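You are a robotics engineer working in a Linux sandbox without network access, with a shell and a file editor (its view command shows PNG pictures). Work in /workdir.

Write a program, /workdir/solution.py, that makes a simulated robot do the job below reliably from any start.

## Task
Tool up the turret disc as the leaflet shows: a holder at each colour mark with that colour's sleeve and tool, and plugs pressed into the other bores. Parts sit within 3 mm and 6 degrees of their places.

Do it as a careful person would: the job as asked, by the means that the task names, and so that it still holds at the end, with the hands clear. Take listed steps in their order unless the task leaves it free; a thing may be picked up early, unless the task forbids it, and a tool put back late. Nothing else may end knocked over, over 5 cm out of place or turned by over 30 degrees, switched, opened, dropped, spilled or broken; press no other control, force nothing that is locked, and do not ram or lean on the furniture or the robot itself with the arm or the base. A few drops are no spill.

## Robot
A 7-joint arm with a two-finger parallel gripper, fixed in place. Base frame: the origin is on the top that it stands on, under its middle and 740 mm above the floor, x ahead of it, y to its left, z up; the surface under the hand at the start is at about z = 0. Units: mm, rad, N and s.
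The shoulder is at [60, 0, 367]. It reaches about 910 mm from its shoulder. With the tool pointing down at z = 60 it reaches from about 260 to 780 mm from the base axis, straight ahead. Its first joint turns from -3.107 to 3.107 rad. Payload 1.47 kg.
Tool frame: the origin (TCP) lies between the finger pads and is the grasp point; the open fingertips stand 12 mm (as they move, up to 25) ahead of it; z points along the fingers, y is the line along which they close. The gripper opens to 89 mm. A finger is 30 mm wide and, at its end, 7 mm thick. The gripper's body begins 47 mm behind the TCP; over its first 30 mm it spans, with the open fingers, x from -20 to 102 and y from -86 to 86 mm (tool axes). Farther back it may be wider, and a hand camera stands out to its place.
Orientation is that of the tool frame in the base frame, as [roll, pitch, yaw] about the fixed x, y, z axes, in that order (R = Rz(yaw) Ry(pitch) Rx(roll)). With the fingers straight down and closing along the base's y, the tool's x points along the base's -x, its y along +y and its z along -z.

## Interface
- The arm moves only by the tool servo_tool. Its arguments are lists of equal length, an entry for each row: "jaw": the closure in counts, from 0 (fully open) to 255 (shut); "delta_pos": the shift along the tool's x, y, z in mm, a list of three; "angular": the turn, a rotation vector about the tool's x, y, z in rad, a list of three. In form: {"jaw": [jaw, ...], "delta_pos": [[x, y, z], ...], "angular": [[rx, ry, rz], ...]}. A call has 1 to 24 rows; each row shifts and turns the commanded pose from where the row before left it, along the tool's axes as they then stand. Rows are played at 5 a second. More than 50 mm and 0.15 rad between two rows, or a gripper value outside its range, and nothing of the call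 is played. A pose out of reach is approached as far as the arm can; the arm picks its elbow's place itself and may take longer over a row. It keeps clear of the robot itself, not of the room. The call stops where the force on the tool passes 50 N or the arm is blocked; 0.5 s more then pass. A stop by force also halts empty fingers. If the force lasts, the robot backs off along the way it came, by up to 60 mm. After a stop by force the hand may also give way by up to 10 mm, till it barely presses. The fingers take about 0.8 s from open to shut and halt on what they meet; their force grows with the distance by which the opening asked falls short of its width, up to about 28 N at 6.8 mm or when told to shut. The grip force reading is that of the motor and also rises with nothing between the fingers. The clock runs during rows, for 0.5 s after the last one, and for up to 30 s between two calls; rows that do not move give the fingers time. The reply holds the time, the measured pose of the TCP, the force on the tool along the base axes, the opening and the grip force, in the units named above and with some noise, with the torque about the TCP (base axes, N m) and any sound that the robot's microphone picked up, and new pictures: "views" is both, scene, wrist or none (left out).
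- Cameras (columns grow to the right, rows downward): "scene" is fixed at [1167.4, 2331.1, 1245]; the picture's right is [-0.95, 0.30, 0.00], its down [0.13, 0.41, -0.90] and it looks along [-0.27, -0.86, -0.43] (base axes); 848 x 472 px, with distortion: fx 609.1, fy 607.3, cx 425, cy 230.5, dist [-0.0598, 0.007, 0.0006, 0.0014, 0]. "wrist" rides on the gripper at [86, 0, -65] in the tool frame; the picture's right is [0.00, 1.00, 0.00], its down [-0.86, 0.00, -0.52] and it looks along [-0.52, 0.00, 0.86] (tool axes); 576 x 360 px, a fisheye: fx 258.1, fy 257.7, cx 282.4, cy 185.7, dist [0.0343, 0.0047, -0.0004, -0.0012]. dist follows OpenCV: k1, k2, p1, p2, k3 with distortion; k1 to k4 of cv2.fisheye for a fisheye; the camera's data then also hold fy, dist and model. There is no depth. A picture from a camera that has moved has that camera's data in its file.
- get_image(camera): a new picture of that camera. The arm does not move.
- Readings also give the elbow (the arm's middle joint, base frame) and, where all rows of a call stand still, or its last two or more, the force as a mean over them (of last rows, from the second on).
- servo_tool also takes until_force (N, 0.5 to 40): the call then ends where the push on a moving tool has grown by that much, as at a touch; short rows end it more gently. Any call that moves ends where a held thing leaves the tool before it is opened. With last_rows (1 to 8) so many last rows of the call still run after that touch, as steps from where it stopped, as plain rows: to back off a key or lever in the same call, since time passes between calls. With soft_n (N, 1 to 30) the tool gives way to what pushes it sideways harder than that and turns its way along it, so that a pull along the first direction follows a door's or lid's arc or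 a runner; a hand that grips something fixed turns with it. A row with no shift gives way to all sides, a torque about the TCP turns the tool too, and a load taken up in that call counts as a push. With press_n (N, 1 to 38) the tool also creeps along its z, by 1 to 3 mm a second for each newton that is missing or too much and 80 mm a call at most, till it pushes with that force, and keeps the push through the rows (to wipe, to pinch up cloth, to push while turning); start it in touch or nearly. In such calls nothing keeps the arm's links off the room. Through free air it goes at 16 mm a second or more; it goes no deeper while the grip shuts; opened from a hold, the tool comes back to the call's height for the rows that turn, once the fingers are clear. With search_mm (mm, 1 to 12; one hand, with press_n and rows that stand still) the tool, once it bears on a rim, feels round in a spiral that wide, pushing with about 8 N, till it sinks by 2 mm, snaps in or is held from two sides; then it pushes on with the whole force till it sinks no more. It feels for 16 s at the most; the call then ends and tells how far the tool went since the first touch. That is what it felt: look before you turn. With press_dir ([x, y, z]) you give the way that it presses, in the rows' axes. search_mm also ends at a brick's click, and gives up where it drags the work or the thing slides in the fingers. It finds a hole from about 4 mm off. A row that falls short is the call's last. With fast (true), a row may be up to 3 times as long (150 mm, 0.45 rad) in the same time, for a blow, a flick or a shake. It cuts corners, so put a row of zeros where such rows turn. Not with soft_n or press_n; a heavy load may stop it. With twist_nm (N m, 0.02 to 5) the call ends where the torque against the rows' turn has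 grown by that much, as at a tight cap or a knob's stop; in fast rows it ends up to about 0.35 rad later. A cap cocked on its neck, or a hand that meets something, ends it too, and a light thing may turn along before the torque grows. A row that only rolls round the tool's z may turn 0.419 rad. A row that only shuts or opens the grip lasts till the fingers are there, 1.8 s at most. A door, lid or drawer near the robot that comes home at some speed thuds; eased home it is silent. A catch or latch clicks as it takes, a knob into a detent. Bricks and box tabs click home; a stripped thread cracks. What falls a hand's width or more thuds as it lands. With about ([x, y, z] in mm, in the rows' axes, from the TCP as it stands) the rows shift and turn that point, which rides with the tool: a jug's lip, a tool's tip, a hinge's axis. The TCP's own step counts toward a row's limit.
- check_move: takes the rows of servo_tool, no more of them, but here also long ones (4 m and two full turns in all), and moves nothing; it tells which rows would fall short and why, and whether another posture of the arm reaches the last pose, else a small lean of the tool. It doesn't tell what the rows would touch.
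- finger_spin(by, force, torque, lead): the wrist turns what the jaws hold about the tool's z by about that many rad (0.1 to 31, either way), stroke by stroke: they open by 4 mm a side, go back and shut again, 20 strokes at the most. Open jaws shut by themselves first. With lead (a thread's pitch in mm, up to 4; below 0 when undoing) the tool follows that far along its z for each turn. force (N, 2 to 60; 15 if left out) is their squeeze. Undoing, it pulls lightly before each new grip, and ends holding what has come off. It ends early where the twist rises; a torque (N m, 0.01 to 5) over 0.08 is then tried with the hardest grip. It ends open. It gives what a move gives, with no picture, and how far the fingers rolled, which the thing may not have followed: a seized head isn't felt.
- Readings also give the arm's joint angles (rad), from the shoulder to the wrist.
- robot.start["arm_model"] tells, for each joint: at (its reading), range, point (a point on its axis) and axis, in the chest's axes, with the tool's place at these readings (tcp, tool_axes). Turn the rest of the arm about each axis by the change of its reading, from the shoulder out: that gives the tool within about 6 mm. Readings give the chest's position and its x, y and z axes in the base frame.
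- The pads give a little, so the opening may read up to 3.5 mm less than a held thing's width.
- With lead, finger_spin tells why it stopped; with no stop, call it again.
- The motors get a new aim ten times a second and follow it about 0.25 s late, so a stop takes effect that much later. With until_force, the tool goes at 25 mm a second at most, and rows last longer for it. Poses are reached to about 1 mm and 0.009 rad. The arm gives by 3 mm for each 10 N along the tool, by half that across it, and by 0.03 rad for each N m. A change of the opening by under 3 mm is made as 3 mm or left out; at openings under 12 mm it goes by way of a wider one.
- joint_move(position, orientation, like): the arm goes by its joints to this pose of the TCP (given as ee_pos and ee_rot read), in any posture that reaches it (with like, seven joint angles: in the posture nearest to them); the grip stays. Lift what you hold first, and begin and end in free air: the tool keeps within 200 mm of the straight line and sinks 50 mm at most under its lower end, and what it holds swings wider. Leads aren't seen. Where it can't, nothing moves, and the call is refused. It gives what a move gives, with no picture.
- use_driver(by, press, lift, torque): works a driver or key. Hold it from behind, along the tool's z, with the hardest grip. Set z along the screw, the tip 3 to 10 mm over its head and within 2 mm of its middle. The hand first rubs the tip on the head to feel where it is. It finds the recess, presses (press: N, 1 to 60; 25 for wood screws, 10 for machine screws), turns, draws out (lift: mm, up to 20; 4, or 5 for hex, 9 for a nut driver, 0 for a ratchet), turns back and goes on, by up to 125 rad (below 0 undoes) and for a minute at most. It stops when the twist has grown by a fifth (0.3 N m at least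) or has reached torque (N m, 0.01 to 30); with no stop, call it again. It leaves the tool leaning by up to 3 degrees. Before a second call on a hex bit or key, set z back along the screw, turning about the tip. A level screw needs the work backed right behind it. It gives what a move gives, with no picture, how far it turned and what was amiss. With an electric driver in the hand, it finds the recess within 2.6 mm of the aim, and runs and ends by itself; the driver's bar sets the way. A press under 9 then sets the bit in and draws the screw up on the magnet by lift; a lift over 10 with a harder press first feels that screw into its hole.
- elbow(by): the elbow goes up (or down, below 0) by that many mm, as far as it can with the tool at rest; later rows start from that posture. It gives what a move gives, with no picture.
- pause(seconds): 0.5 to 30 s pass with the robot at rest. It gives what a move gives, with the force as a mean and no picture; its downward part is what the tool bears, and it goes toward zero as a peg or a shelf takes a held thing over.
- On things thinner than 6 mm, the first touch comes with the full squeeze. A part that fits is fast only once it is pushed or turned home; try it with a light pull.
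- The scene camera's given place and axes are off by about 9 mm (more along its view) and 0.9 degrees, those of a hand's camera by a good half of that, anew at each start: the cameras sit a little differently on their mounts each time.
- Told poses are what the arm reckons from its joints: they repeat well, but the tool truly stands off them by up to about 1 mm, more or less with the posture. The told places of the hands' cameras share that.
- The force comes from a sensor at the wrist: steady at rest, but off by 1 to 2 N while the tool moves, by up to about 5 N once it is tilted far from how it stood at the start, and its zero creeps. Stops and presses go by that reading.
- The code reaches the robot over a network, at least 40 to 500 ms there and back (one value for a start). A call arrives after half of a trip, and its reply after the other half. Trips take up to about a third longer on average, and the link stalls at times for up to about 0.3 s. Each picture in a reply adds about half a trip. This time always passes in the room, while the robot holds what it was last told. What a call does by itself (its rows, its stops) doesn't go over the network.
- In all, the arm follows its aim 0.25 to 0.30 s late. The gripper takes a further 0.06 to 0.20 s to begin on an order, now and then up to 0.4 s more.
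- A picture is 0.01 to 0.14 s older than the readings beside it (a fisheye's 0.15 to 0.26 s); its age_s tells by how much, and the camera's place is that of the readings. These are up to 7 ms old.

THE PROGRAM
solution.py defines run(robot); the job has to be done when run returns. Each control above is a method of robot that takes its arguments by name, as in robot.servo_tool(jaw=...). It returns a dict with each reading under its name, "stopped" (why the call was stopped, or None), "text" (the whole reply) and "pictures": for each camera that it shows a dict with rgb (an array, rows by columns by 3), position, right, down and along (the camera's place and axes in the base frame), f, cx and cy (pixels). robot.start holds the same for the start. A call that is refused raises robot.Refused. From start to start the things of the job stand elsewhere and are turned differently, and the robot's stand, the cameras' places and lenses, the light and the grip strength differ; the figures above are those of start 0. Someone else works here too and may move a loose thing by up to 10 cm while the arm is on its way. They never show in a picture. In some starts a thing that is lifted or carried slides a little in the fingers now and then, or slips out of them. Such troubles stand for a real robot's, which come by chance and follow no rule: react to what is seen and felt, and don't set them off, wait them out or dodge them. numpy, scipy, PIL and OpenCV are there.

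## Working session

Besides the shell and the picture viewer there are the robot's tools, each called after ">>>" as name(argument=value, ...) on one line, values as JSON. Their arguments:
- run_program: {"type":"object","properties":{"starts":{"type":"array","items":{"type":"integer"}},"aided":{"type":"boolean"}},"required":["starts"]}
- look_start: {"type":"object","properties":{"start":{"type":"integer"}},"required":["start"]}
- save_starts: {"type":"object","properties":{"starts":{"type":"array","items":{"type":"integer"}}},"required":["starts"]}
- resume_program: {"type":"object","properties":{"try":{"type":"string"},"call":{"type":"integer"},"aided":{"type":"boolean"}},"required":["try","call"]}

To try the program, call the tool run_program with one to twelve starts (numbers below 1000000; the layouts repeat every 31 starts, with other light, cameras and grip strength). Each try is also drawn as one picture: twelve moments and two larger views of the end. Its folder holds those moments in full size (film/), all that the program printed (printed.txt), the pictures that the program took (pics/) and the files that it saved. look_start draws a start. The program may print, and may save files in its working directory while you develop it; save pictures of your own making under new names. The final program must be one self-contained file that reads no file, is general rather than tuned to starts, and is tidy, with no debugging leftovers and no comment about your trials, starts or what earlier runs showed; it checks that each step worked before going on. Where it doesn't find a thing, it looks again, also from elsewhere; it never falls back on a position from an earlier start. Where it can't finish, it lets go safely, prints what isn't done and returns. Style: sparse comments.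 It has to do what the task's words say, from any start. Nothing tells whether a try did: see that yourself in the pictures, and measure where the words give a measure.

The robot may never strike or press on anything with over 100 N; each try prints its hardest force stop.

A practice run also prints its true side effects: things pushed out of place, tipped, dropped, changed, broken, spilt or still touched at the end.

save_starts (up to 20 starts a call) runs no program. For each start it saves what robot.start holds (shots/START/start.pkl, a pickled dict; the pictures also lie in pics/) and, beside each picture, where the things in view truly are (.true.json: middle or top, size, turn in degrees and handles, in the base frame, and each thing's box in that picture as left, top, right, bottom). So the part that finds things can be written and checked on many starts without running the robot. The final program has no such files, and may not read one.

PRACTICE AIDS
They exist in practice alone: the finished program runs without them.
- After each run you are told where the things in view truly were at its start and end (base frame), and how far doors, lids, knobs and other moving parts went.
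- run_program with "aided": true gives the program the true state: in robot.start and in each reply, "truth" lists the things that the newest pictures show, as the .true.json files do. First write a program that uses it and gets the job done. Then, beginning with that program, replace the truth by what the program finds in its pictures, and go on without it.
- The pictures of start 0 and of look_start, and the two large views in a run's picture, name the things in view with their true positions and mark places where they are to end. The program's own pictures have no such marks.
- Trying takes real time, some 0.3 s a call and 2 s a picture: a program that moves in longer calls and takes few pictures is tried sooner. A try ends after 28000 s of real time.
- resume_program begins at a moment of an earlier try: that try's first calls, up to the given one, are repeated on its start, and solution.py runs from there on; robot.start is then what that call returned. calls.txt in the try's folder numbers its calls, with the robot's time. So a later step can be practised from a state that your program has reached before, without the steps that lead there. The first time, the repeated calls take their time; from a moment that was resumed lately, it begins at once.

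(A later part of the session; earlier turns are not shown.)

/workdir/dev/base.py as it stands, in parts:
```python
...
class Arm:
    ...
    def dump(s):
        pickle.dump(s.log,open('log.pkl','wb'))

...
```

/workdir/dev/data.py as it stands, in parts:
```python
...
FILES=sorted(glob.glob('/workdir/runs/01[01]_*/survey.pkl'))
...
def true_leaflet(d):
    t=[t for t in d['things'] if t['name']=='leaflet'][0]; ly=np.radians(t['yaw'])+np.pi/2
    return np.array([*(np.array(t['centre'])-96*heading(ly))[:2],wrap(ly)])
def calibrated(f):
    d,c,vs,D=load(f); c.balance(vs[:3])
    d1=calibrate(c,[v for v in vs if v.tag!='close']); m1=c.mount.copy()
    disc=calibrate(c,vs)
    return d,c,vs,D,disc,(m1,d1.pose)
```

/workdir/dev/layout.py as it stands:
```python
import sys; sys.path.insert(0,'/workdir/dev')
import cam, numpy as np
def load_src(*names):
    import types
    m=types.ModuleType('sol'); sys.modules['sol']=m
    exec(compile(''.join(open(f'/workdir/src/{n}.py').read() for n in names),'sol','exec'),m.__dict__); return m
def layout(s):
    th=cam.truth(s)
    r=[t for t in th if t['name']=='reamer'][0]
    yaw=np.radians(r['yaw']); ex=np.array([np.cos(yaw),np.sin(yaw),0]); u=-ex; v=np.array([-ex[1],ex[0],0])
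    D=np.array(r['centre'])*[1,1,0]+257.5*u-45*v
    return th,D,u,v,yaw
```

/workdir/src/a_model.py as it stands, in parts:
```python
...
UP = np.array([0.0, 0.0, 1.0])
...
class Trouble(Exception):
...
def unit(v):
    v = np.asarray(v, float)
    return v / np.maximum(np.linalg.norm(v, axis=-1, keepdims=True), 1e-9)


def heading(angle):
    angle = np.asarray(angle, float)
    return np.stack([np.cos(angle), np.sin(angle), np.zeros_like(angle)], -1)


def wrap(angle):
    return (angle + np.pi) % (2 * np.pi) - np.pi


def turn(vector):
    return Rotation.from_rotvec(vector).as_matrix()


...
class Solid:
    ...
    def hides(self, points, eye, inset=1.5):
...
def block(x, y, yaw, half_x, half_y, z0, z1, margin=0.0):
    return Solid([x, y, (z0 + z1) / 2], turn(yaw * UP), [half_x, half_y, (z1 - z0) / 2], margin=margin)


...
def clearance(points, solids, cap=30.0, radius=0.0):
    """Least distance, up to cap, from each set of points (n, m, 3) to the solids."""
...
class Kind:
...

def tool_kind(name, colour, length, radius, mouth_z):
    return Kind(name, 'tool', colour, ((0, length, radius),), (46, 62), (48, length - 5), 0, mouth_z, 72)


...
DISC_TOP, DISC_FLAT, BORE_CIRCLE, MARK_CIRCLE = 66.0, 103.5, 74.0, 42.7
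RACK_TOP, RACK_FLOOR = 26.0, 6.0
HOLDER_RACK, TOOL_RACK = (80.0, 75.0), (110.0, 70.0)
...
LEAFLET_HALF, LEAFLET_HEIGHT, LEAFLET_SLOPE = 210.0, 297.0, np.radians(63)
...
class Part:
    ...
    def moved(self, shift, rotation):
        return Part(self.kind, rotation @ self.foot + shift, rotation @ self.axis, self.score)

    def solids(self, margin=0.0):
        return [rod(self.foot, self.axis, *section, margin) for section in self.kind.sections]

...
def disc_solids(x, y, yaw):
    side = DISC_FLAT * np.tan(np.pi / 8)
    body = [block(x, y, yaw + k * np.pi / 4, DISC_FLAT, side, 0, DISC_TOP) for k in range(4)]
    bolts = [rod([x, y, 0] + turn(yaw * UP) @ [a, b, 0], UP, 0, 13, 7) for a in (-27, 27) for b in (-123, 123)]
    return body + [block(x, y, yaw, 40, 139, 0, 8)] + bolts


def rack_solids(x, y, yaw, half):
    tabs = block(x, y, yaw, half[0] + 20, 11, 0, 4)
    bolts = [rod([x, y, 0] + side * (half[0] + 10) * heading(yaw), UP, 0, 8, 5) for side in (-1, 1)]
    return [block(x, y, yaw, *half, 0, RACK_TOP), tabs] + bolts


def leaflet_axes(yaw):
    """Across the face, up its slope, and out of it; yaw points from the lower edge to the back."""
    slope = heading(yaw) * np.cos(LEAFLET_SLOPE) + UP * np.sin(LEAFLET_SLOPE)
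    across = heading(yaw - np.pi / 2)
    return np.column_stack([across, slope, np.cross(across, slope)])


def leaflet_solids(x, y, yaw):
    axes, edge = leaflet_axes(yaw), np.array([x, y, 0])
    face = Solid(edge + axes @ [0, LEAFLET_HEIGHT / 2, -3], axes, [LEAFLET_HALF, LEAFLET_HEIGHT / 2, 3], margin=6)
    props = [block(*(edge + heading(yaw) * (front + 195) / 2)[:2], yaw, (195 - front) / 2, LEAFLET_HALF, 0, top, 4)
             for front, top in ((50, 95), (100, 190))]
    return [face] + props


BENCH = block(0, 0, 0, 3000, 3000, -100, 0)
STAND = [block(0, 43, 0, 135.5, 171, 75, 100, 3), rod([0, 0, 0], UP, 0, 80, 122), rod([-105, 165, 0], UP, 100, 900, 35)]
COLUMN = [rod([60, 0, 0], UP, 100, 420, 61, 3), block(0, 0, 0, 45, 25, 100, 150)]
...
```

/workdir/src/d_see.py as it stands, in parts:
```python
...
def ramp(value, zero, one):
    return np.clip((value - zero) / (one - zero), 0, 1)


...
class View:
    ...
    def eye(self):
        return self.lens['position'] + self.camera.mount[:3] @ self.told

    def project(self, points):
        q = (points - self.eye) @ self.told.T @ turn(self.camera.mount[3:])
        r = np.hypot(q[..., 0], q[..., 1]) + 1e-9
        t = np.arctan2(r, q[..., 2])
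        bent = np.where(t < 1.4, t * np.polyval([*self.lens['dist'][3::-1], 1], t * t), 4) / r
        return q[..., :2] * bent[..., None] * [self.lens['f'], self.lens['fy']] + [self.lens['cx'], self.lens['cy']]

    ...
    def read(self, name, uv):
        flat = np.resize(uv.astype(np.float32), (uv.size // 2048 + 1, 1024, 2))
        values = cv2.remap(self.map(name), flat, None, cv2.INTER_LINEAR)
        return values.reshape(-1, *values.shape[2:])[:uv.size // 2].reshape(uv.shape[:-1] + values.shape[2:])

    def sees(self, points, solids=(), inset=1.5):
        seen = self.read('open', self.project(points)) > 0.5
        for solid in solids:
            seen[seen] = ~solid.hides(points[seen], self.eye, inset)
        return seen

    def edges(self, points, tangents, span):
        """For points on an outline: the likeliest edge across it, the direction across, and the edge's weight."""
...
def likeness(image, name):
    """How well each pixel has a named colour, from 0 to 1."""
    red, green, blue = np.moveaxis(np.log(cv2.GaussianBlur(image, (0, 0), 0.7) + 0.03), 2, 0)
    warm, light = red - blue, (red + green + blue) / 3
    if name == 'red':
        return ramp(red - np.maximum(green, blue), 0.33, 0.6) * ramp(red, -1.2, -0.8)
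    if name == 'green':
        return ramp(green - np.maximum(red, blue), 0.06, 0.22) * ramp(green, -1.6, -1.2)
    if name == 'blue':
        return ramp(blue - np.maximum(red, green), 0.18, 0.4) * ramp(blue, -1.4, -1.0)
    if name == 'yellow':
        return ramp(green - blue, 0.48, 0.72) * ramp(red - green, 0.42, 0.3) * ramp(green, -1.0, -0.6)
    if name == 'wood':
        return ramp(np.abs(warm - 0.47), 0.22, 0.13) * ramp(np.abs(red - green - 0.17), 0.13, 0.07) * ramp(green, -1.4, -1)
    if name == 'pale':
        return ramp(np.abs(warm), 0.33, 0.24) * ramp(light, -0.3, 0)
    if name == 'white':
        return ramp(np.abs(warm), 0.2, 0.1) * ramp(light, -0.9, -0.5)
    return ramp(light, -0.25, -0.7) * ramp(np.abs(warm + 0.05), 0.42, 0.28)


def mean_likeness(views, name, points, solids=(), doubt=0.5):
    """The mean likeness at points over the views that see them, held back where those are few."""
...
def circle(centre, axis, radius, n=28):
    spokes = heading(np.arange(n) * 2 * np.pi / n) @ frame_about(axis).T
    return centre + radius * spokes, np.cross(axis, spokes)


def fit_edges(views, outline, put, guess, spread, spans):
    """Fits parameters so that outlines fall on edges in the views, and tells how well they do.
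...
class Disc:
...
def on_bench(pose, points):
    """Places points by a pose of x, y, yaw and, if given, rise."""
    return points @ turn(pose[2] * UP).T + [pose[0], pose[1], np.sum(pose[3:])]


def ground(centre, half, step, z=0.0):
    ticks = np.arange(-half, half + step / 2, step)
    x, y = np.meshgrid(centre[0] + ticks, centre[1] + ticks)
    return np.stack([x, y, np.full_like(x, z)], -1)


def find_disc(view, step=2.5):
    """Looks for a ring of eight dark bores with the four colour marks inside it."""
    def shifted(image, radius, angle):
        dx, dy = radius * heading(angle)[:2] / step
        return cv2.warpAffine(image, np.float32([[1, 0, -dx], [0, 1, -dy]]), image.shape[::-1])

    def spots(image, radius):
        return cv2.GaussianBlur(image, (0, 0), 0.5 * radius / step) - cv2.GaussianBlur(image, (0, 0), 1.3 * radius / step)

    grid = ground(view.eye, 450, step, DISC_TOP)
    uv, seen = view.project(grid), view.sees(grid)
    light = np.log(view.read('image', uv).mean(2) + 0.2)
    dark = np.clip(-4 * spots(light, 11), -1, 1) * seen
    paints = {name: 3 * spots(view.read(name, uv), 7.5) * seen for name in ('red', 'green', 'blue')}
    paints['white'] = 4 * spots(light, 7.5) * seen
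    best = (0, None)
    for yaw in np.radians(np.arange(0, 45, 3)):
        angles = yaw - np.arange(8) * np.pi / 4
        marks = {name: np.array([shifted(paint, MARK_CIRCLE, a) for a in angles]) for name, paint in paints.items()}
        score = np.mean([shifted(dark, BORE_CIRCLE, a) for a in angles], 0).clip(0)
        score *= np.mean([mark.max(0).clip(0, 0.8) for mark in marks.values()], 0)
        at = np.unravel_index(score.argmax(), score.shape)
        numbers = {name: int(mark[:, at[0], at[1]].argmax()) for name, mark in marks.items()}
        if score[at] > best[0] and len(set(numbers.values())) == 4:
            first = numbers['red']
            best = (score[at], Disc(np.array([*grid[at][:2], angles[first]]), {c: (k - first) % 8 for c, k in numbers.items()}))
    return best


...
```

View /workdir/dev/v.png

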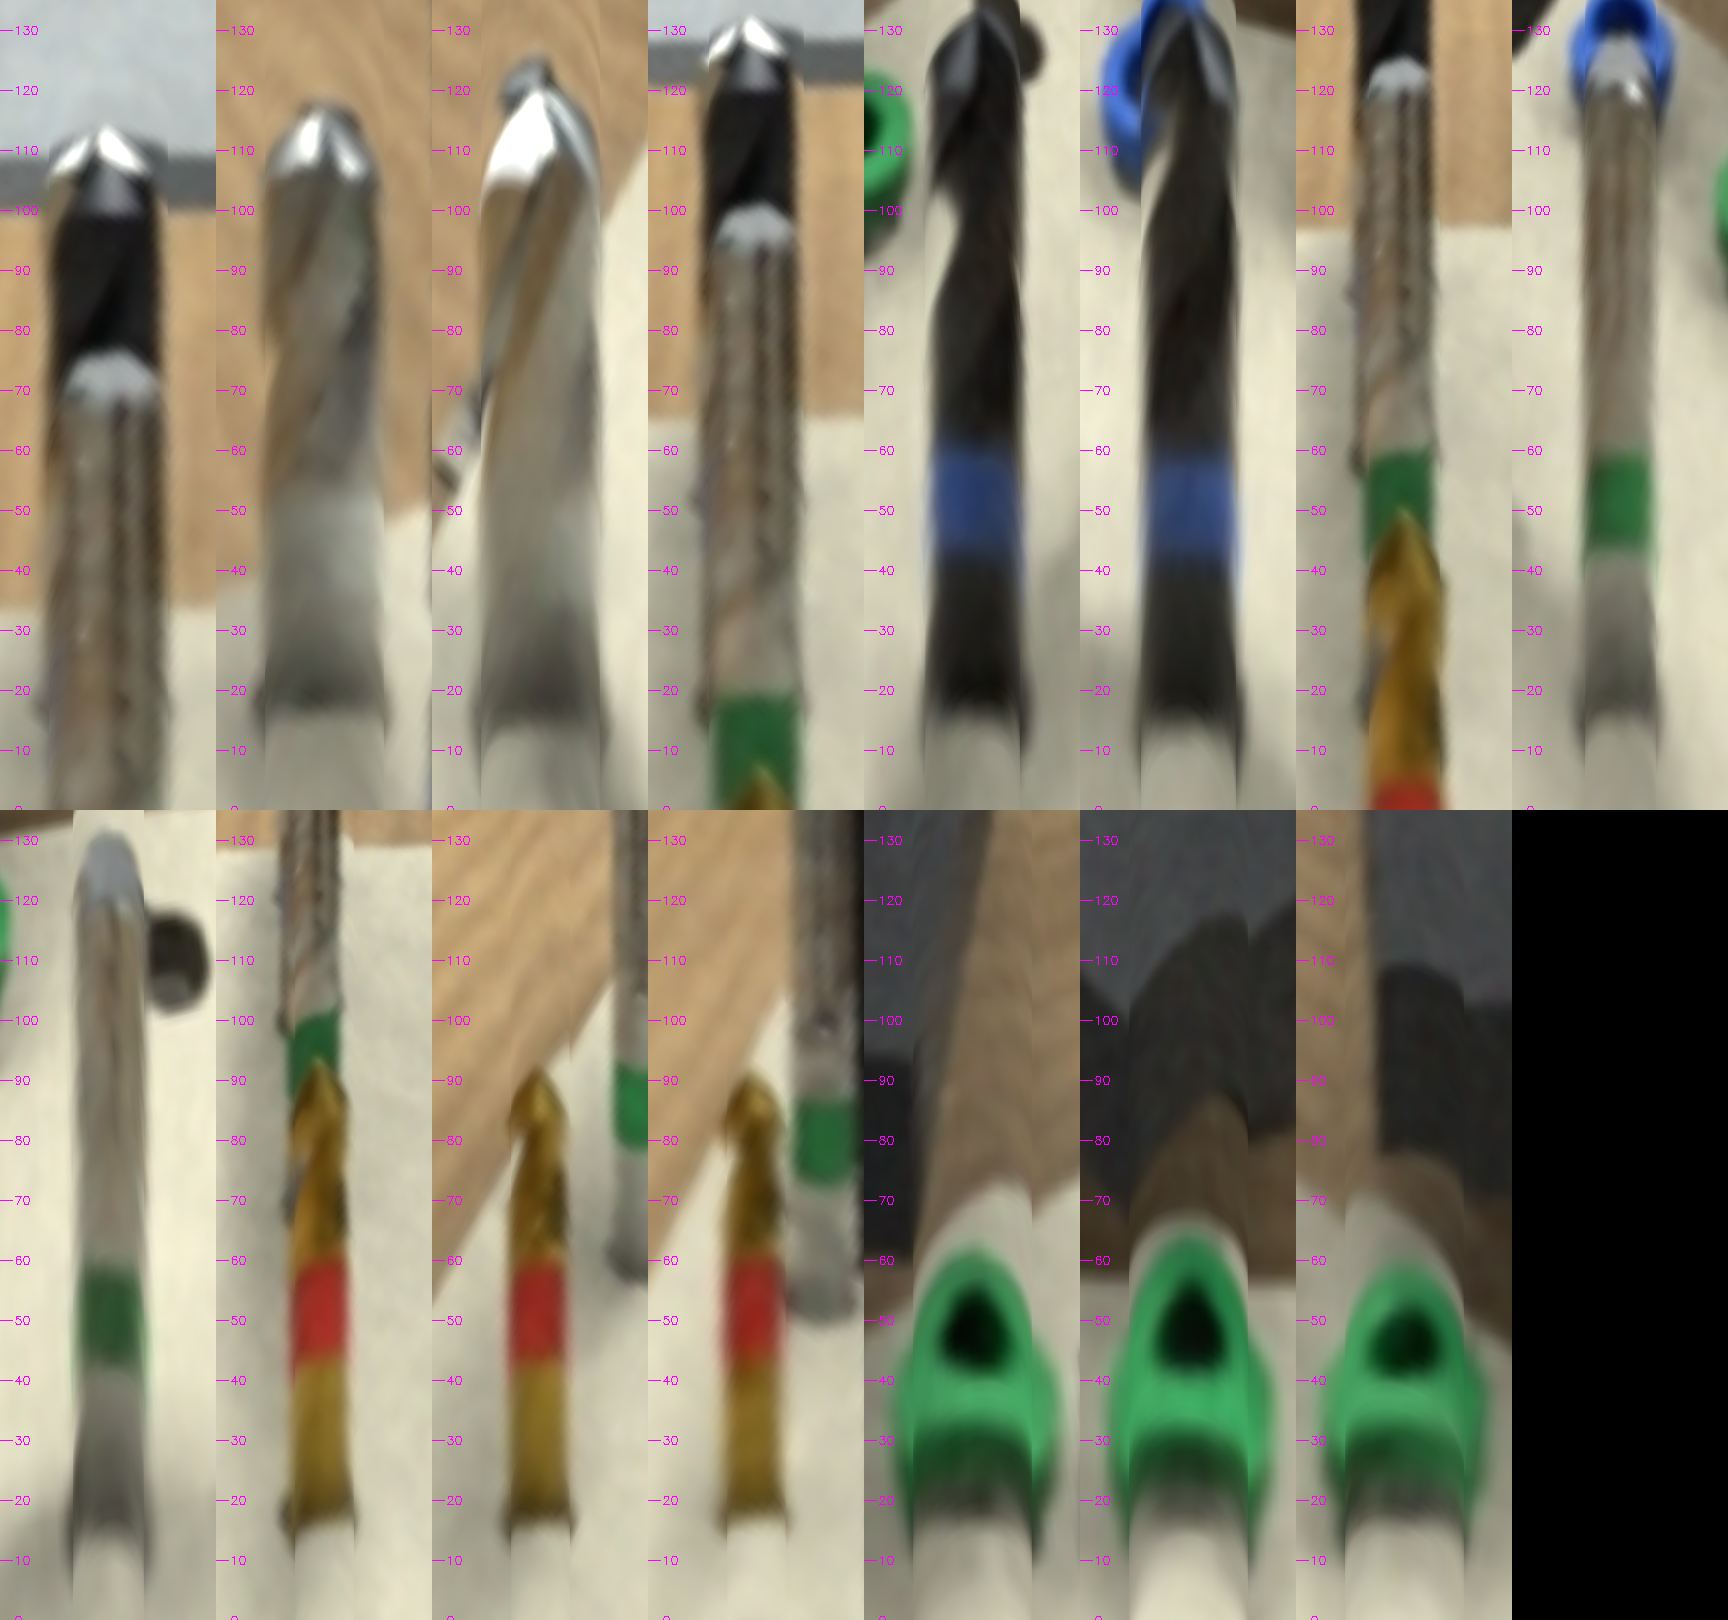

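```bash
cd /workdir && python3 - <<'E'
p='src/a_model.py'; s=open(p).read()
s=s.replace('''def tool_kind(name, colour, length, radius, mouth_z):
    return Kind(name, 'tool', colour, ((0, length, radius),), (46, 62), (48, length - 5), 0, mouth_z, 72)''',
'''def tool_kind(name, colour, length, radius, mouth_z):
    band = mouth_z - 68 + 2 * (colour == 'white')
    return Kind(name, 'tool', colour, ((0, length, radius),), (band, band + 16), (46, length - 5), 0, mouth_z, 72)''')
open(p,'w').write(s)
p='src/d_see.py'; s=open(p).read()
s=s.replace("""        return ramp(red - np.maximum(green, blue), 0.33, 0.6) * ramp(red, -1.2, -0.8)""","""        return ramp(red - np.maximum(green, blue), 0.36, 0.6) * ramp(red, -1.1, -0.7)""")
s=s.replace("""        return ramp(np.abs(warm), 0.33, 0.24) * ramp(light, -0.3, 0)
    if name == 'white':
        return ramp(np.abs(warm), 0.2, 0.1) * ramp(light, -0.9, -0.5)
    return ramp(light, -0.25, -0.7) * ramp(np.abs(warm + 0.05), 0.42, 0.28)""","""        return ramp(np.abs(warm - 0.1), 0.22, 0.12) * ramp(light, -0.5, -0.2)
    if name == 'white':
        return ramp(np.abs(warm - 0.1), 0.25, 0.15) * ramp(light, -1.0, -0.6)
    return np.maximum(ramp(light, -0.8, -1.1), ramp(warm, 0.1, 0) * ramp(light, 0.1, -0.2)) * ramp(np.abs(red - green), 0.25, 0.15)""")
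old=s[s.index("    def shifted(image"):s.index("    def spots(")]
s=s.replace(old,'')
s=s.replace("def find_disc(",'''def shifted(image, steps):
    return cv2.warpAffine(image, np.float32([[1, 0, -steps[0]], [0, 1, -steps[1]]]), image.shape[::-1])


def find_disc(''')
s=s.replace("""        angles = yaw - np.arange(8) * np.pi / 4
""","""        angles = yaw - np.arange(8) * np.pi / 4
        spokes = heading(angles) / step
""")
s=s.replace("shifted(paint, MARK_CIRCLE, a) for a in angles","shifted(paint, MARK_CIRCLE * a) for a in spokes").replace("shifted(dark, BORE_CIRCLE, a) for a in angles","shifted(dark, BORE_CIRCLE * a) for a in spokes")
open(p,'w').write(s)
E
cat > src/e_find.py <<'E'


# ---------------------------------------------------------------- the bench and what is fixed on it

def find_bench(views, disc):
    """The outline of the wooden top, as a convex polygon."""
    grid = ground(disc.pose, 900, 8)
    wood = (mean_likeness(views, 'wood', grid)[0] > 0.3).astype(np.uint8)
    _, labels, sizes, _ = cv2.connectedComponentsWithStats(cv2.morphologyEx(wood, cv2.MORPH_OPEN, np.ones((3, 3))))
    top = np.isin(labels, np.flatnonzero(sizes[:, cv2.CC_STAT_AREA] > 400)) & (labels > 0)
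    if not top.any():
        raise Trouble('the bench is not to be seen')
    return cv2.convexHull(grid[top][:, :2].astype(np.float32))[:, 0]


def inside(polygon, points):
    sides = np.roll(polygon, -1, 0) - polygon
    gaps = points[..., None, :2] - polygon
    return (sides[:, 0] * gaps[..., 1] - sides[:, 1] * gaps[..., 0] >= 0).all(-1)


def rectangle(centre, along, across, spacing):
    """Points on a rectangle with the given half sides, and its tangents there."""
    points, tangents = [], []
    for a, b in ((along, across), (across, -along), (-along, -across), (-across, along)):
        shares = np.linspace(-0.9, 0.9, int(2 * np.linalg.norm(a) / spacing) + 1)[:, None]
        points.append(centre + b + shares * a)
        tangents.append(np.tile(unit(a), (len(shares), 1)))
    return np.concatenate(points), np.concatenate(tangents)


def find_pale_panel(views, solids, bench, centre, along, across, yaws, step=6):
    """The pose (x, y, yaw) of a pale rectangle, whose middle and half sides are given in its own frame."""
    grid = ground(bench.mean(0), 750, step)
    grid, on_top = grid, inside(bench, grid)
    layers = {}

    def layer(z):
        z = int(round(z / 4) * 4)
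        if z not in layers:
            layers[z] = np.zeros(on_top.shape, np.float32)
            layers[z][on_top] = mean_likeness(views, 'pale', grid[on_top] + z * UP, solids)[0]
        return layers[z]

    def border(margin):
        return rectangle(centre, along + margin * unit(along), across + margin * unit(across), np.linalg.norm(across) / 2)[0]

    best = (-np.inf, None)
    for yaw in yaws:
        inner, outer = (np.mean([shifted(layer(p[2]), p / step) for p in border(margin) @ turn(yaw * UP).T], 0)
                        for margin in (-7, 9))
        score = inner - outer
        at = np.unravel_index(score.argmax(), score.shape)
        if score[at] > best[0]:
            best = (score[at], np.array([*grid[at][:2], yaw]))
    points, tangents = rectangle(centre, along, across, 10)

    def outline(view, x):
        seen = view.sees(on_bench(x, points), solids)
        return points[seen], tangents[seen]

    pose, fit = fit_edges(views, outline, on_bench, best[1], np.array([6, 6, 0.04]), (4, 3, 2, 2))
    return pose, min(best[0], fit)


def find_leaflet(views, solids, bench, disc):
    across, slope, _ = leaflet_axes(0).T
    back = np.arctan2(*(disc.pose[:2] - [60, 0])[::-1])
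    return find_pale_panel(views, solids, bench, slope * LEAFLET_HEIGHT / 2, across * LEAFLET_HALF,
                           slope * LEAFLET_HEIGHT / 2, back + np.radians(np.arange(-180, 180, 3)))


def find_rack(views, solids, bench, half):
    return find_pale_panel(views, solids, bench, RACK_TOP * UP, np.array([half[0], 0, 0]), np.array([0, half[1], 0]),
                           np.radians(np.arange(0, 180, 3)))


def back_wall(bench, disc, leaflet):
    """A solid beyond the edge of the bench that lies behind the leaflet."""
    yaw = disc.pose[2] + np.round(wrap(leaflet[2] - disc.pose[2]) / (np.pi / 2)) * np.pi / 2
    depth = (bench @ heading(yaw)[:2]).max()
    return block(*(heading(yaw) * (depth + 290))[:2], yaw, 300, 2000, 0, 700)


# ---------------------------------------------------------------- loose parts

def part_outline(part, eye):
    """The silhouettes and rims of a part that an eye sees, with their tangents."""
    kind, axis = part.kind, part.axis
    height = (eye - part.foot) @ axis
    toward = eye - part.at(height)
    distance, toward = np.linalg.norm(toward) + 1e-6, unit(toward)
    pointed = kind.group == 'tool'
    rims, pieces = [(kind.length, kind.bore, height > kind.length, False)], []
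    for s0, s1, r in kind.sections:
        rims += [(s0, r - 0.4, height < s0, True), (s1, 0 if pointed else r - 0.2, height > s1, True)]
        shown = (s1 - s0) * distance / np.hypot(distance, height)
        s = np.linspace(s0 + 2, s1 - (7 if pointed else 2), int(shown / 2.5))[:, None]
        for side in (-1, 1) if distance > 1.2 * r else ():
            spoke = r / distance * toward + side * np.sqrt(1 - (r / distance) ** 2) * np.cross(axis, toward)
            pieces.append((part.at(s) + r * spoke, np.tile(axis, (len(s), 1))))
    if pointed and kind.colour != 'white':
        rims += [(s, kind.radius, False, True) for s in kind.painted]
    for s, r, whole, near_half in rims:
        points, tangents = circle(part.at(s), axis, r, int(2.5 * r) + 1)
        shown = (whole | near_half & ((points - part.at(s)) @ toward > r * r / distance)) & (r > 0)
        pieces.append((points[shown], tangents[shown]))
    points, tangents = (np.concatenate(column) for column in zip(*pieces))
    shown = ~np.any([solid.hides(points, eye, 0.8) for solid in part.solids()], 0)
    return points[shown], tangents[shown]


def fit_part(part, views, solids, spread, spans, frame=np.eye(3)):
    """The part moved onto its edges; spread tells how far it may shift along and turn about the frame's axes."""
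    pivot = part.head

    def motion(x):
        R = turn(frame @ x[3:])
        return pivot - R @ pivot + frame @ x[:3], R

    def put(x, points):
        shift, R = motion(x)
        return points @ R.T + shift

    def outline(view, x):
        shift, R = motion(x)
        points, tangents = part_outline(part, (view.eye - shift) @ R)
        seen = view.sees(put(x, points), solids, 0.5)
        return points[seen], tangents[seen]

    x, score = fit_edges(views, outline, put, np.zeros(6), np.array(spread, float), spans)
    fitted = part.moved(*motion(x))
    fitted.score = score
    return fitted


def paint_of(part, views, solids):
    """How well the painted stretch has its colour, and in how many views it shows."""
    kind, shares = part.kind, []
    for view in views:
        toward = unit(view.eye - part.head)
        patch = circle(part.head, toward, 0.55 * kind.radius, 8)[0] + (kind.radius + 1) * toward
        seen = view.sees(patch, solids)
        if seen.sum() > 5:
            shares.append(view.read(kind.colour, view.project(patch[seen] - (kind.radius + 1) * toward)).mean())
    return (float(np.mean(shares)) if shares else 0.0), len(shares)


def colour_spots(kind, views, solids, bench, count):
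    """Places where the views agree on the kind's colour, the best first."""
    radius = kind.radius
    grid = ground(bench.mean(0), 750, 5)
    on_top, spots = inside(bench, grid), []
    for z in (12, 33, 57, 82) if radius > 12 else (8, 20, 33, 45, 57, 74):
        points = grid[on_top] + z * UP
        votes = np.zeros(on_top.shape, np.float32)
        votes[on_top] = mean_likeness(views, kind.colour, points, solids, 0.8)[0]
        votes = cv2.GaussianBlur(votes, (0, 0), radius / 11) - 0.8 * cv2.GaussianBlur(votes, (0, 0), radius / 3)
        peaks = (votes == cv2.dilate(votes, np.ones((7, 7)))) & (votes > 0.05)
        spots += list(zip(votes[peaks], grid[peaks] + z * UP))
    cube = np.stack(np.meshgrid(*[np.linspace(-1.2, 1.2, 7)] * 3), -1).reshape(-1, 3)
    kernel, chosen = np.exp(-(cube ** 2).sum(1)), []
    for _, spot in sorted(spots, key=lambda s: -s[0])[:8 * count]:
        for _ in range(4):
            weights = kernel * mean_likeness(views, kind.colour, spot + radius * cube, solids)[0] ** 3
            spot = spot + radius * (weights @ cube) / (weights.sum() + 1e-6)
        if clearance(spot[None, None], solids + [BENCH])[0] > 2 and all(np.linalg.norm(spot - c) > radius for c in chosen):
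            chosen.append(spot)
    return chosen[:count]


def likely_axes(kind, spot, views, solids, count):
    """Directions of the axis, of those that keep the part above the bench, whose outlines best meet edges."""
    axes = [np.cos(rise) * heading(yaw) + np.sin(rise) * UP for rise in np.radians([-30, -7, 7, 25, 50])
            for yaw in np.radians(np.arange(0, 360, 10 if kind.group == 'tool' else 20))] + [-UP]
    parts = [Part(kind, spot - kind.middle * axis, axis) for axis in axes]
    parts = [fit_part(p, views[:4], solids, [3, 3, 3, 0.1, 0.1, 0.1], (3,)) for p in parts if p.points()[:, 2].min() > -8]
    return sorted(parts, key=lambda p: -p.score)[:count]


def plausible(part, solids):
    """Whether a part stays out of the bench and, but for its shank, out of other things."""
    points = part.points()
    above_shank = (points - part.foot) @ part.axis > (part.kind.mouth_z - part.kind.seat_z if part.upright else -1)
    return points[:, 2].min() > -4 and clearance(points[above_shank][None], solids)[0] > -4


def part_at(kind, spot, views, solids):
    """The best fit of a part whose colour is at the spot, with a score of 0 where none fits."""
    views = sorted((v for v in views if v.sees(spot[None], solids)[0]), key=lambda v: np.linalg.norm(v.eye - spot))[:7]
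    spans = (6, 4, 3, 2, 2)
    fits = [fit_part(Part(kind, spot - kind.middle * UP), views, solids, [5, 5, 5, 1e-4, 1e-4, 1e-4], spans)]
    if fits[0].score < 0.62 or not plausible(fits[0], solids):
        for guess in likely_axes(kind, spot, views, solids, 4):
            fits.append(fit_part(guess, views, solids, [4, 4, 4, 0.15, 0.15, 0.15], spans[1:]))
            fits[-1].score -= 0.04
    for fit in fits:
        fit.score *= plausible(fit, solids) * ramp(paint_of(fit, views, solids)[0], 0.15, 0.45)
    return max(fits, key=lambda fit: fit.score)


def find_parts(kind, count, views, solids, bench):
    found = []
    for spot in colour_spots(kind, views, solids, bench, count + 3):
        others = solids + [solid for part in found for solid in part.solids()]
        if len(found) < count and clearance(spot[None, None], others)[0] > 2:
            part = part_at(kind, spot, views, others)
            if part.score > 0.3:
                found.append(part)
    return found
E
cat > dev/t4.py <<'E'
from data import *
for f in FILES:
    d,c,vs,D,disc,_=calibrated(f); t0=time.time()
    far=[v for v in vs if v.tag!='close']
    bench=find_bench(far,disc); B=(bench-D[:2])@turn(D[2]*UP)[:2,:2]
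    sol=disc_solids(*disc.pose)+STAND+COLUMN
    lf,s=find_leaflet(far,sol,bench,disc); t1=time.time(); e=lf-true_leaflet(d); e[2]=np.degrees(wrap(e[2]))
    print(f[14:26],'bench',B.min(0).round(),B.max(0).round(),'leaf %.2f'%s,e,'%.1fs'%(t1-t0),end=' ')
    sol+=leaflet_solids(*lf); R=[]
    for half in (TOOL_RACK,HOLDER_RACK):
        r,s=find_rack(vs,sol,bench,half); sol+=rack_solids(*r,half); R.append(r)
        print('| %.2f'%s,(r[:2]-disc.pose[:2])@turn(disc.pose[2]*UP)[:2,:2],np.degrees(wrap(2*(r[2]-D[2]-np.pi/2))/2).round(1),end=' ')
    print('%.1fs'%(time.time()-t1),flush=True)
    pickle.dump((c.mount,c.gain,disc.pose,disc.marks,bench,lf,R),open(f.replace('survey','fix'),'wb'))
E
cd dev; OMP_NUM_THREADS=1 python3 t4.py
```

```text
010_start2/s bench [-412. -644.] [468. 652.] leaf 0.46 [ 0.84 -1.98  0.02] 4.0s | 0.81 [   9.5  -284.07] 0.2 | 0.65 [ 49.5 258.2] 0.4 3.2s
010_start7/s bench [-411. -654.] [469. 650.] leaf 0.35 [16.78  3.89 -1.13] 4.0s | 0.80 [  10.31 -284.34] 0.2 | 0.68 [ 50.11 258.95] 0.3 3.0s
011_start13/ bench [-413. -651.] [467. 653.] leaf 0.37 [  1.6  -11.16   0.58] 3.9s | 0.78 [  10.15 -283.37] 0.1 | 0.66 [ 49.38 258.99] -0.1 3.3s
011_start17/ bench [-412. -656.] [470. 657.] leaf 0.51 [1.68 0.27 0.07] 4.6s | 0.66 [  10.48 -283.34] 0.3 | 0.69 [ 49.61 259.18] -0.0 3.4s
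011_start21/ bench [-412. -653.] [460. 651.] leaf 0.48 [ 1.98 -0.36 -0.3 ] 3.8s | 0.77 [  10.3  -283.13] -0.0 | 0.65 [ 49.88 259.2 ] 0.3 3.2s
011_start23/ bench [-412. -649.] [464. 658.] leaf 0.50 [ 0.94 -1.5   0.49] 4.0s | 0.77 [   9.8  -283.75] 0.1 | 0.70 [ 49.59 259.41] 0.1 3.2s
011_start31/ bench [-413. -655.] [464. 652.] leaf 0.54 [ 1.39 -0.93  0.57] 3.7s | 0.80 [  10.05 -283.89] 0.1 | 0.65 [ 50.12 258.76] 0.4 3.2s
011_start34/ bench [-412. -653.] [468. 651.] leaf 0.50 [-0.27 -1.28 -0.61] 3.8s | 0.75 [   9.96 -283.09] -0.0 | 0.73 [ 49.76 258.73] 0.0 3.0s
011_start36/ bench [-413. -651.] [467. 653.] leaf 0.42 [ 2.25 -5.24 -0.35] 3.6s | 0.79 [  10.19 -283.68] 0.1 | 0.64 [ 49.77 258.39] 0.2 2.9s
011_start40/ bench [-413. -651.] [459. 653.] leaf 0.40 [ 1.25 -0.38  0.35] 3.5s | 0.79 [   9.71 -283.28] 0.0 | 0.73 [ 49.4  259.19] 0.2 2.9s
011_start47/ bench [-405. -653.] [467. 651.] leaf 0.50 [-1.09  0.4  -0.14] 3.9s | 0.76 [  10.29 -283.56] -0.0 | 0.68 [ 49.51 259.14] 0.0 3.1s
011_start51/ bench [-413. -650.] [463. 651.] leaf 0.47 [ 1.54  0.73 -0.61] 3.3s | 0.74 [  10.61 -283.43] 0.1 | 0.72 [ 49.69 259.12] 0.4 2.6s
```

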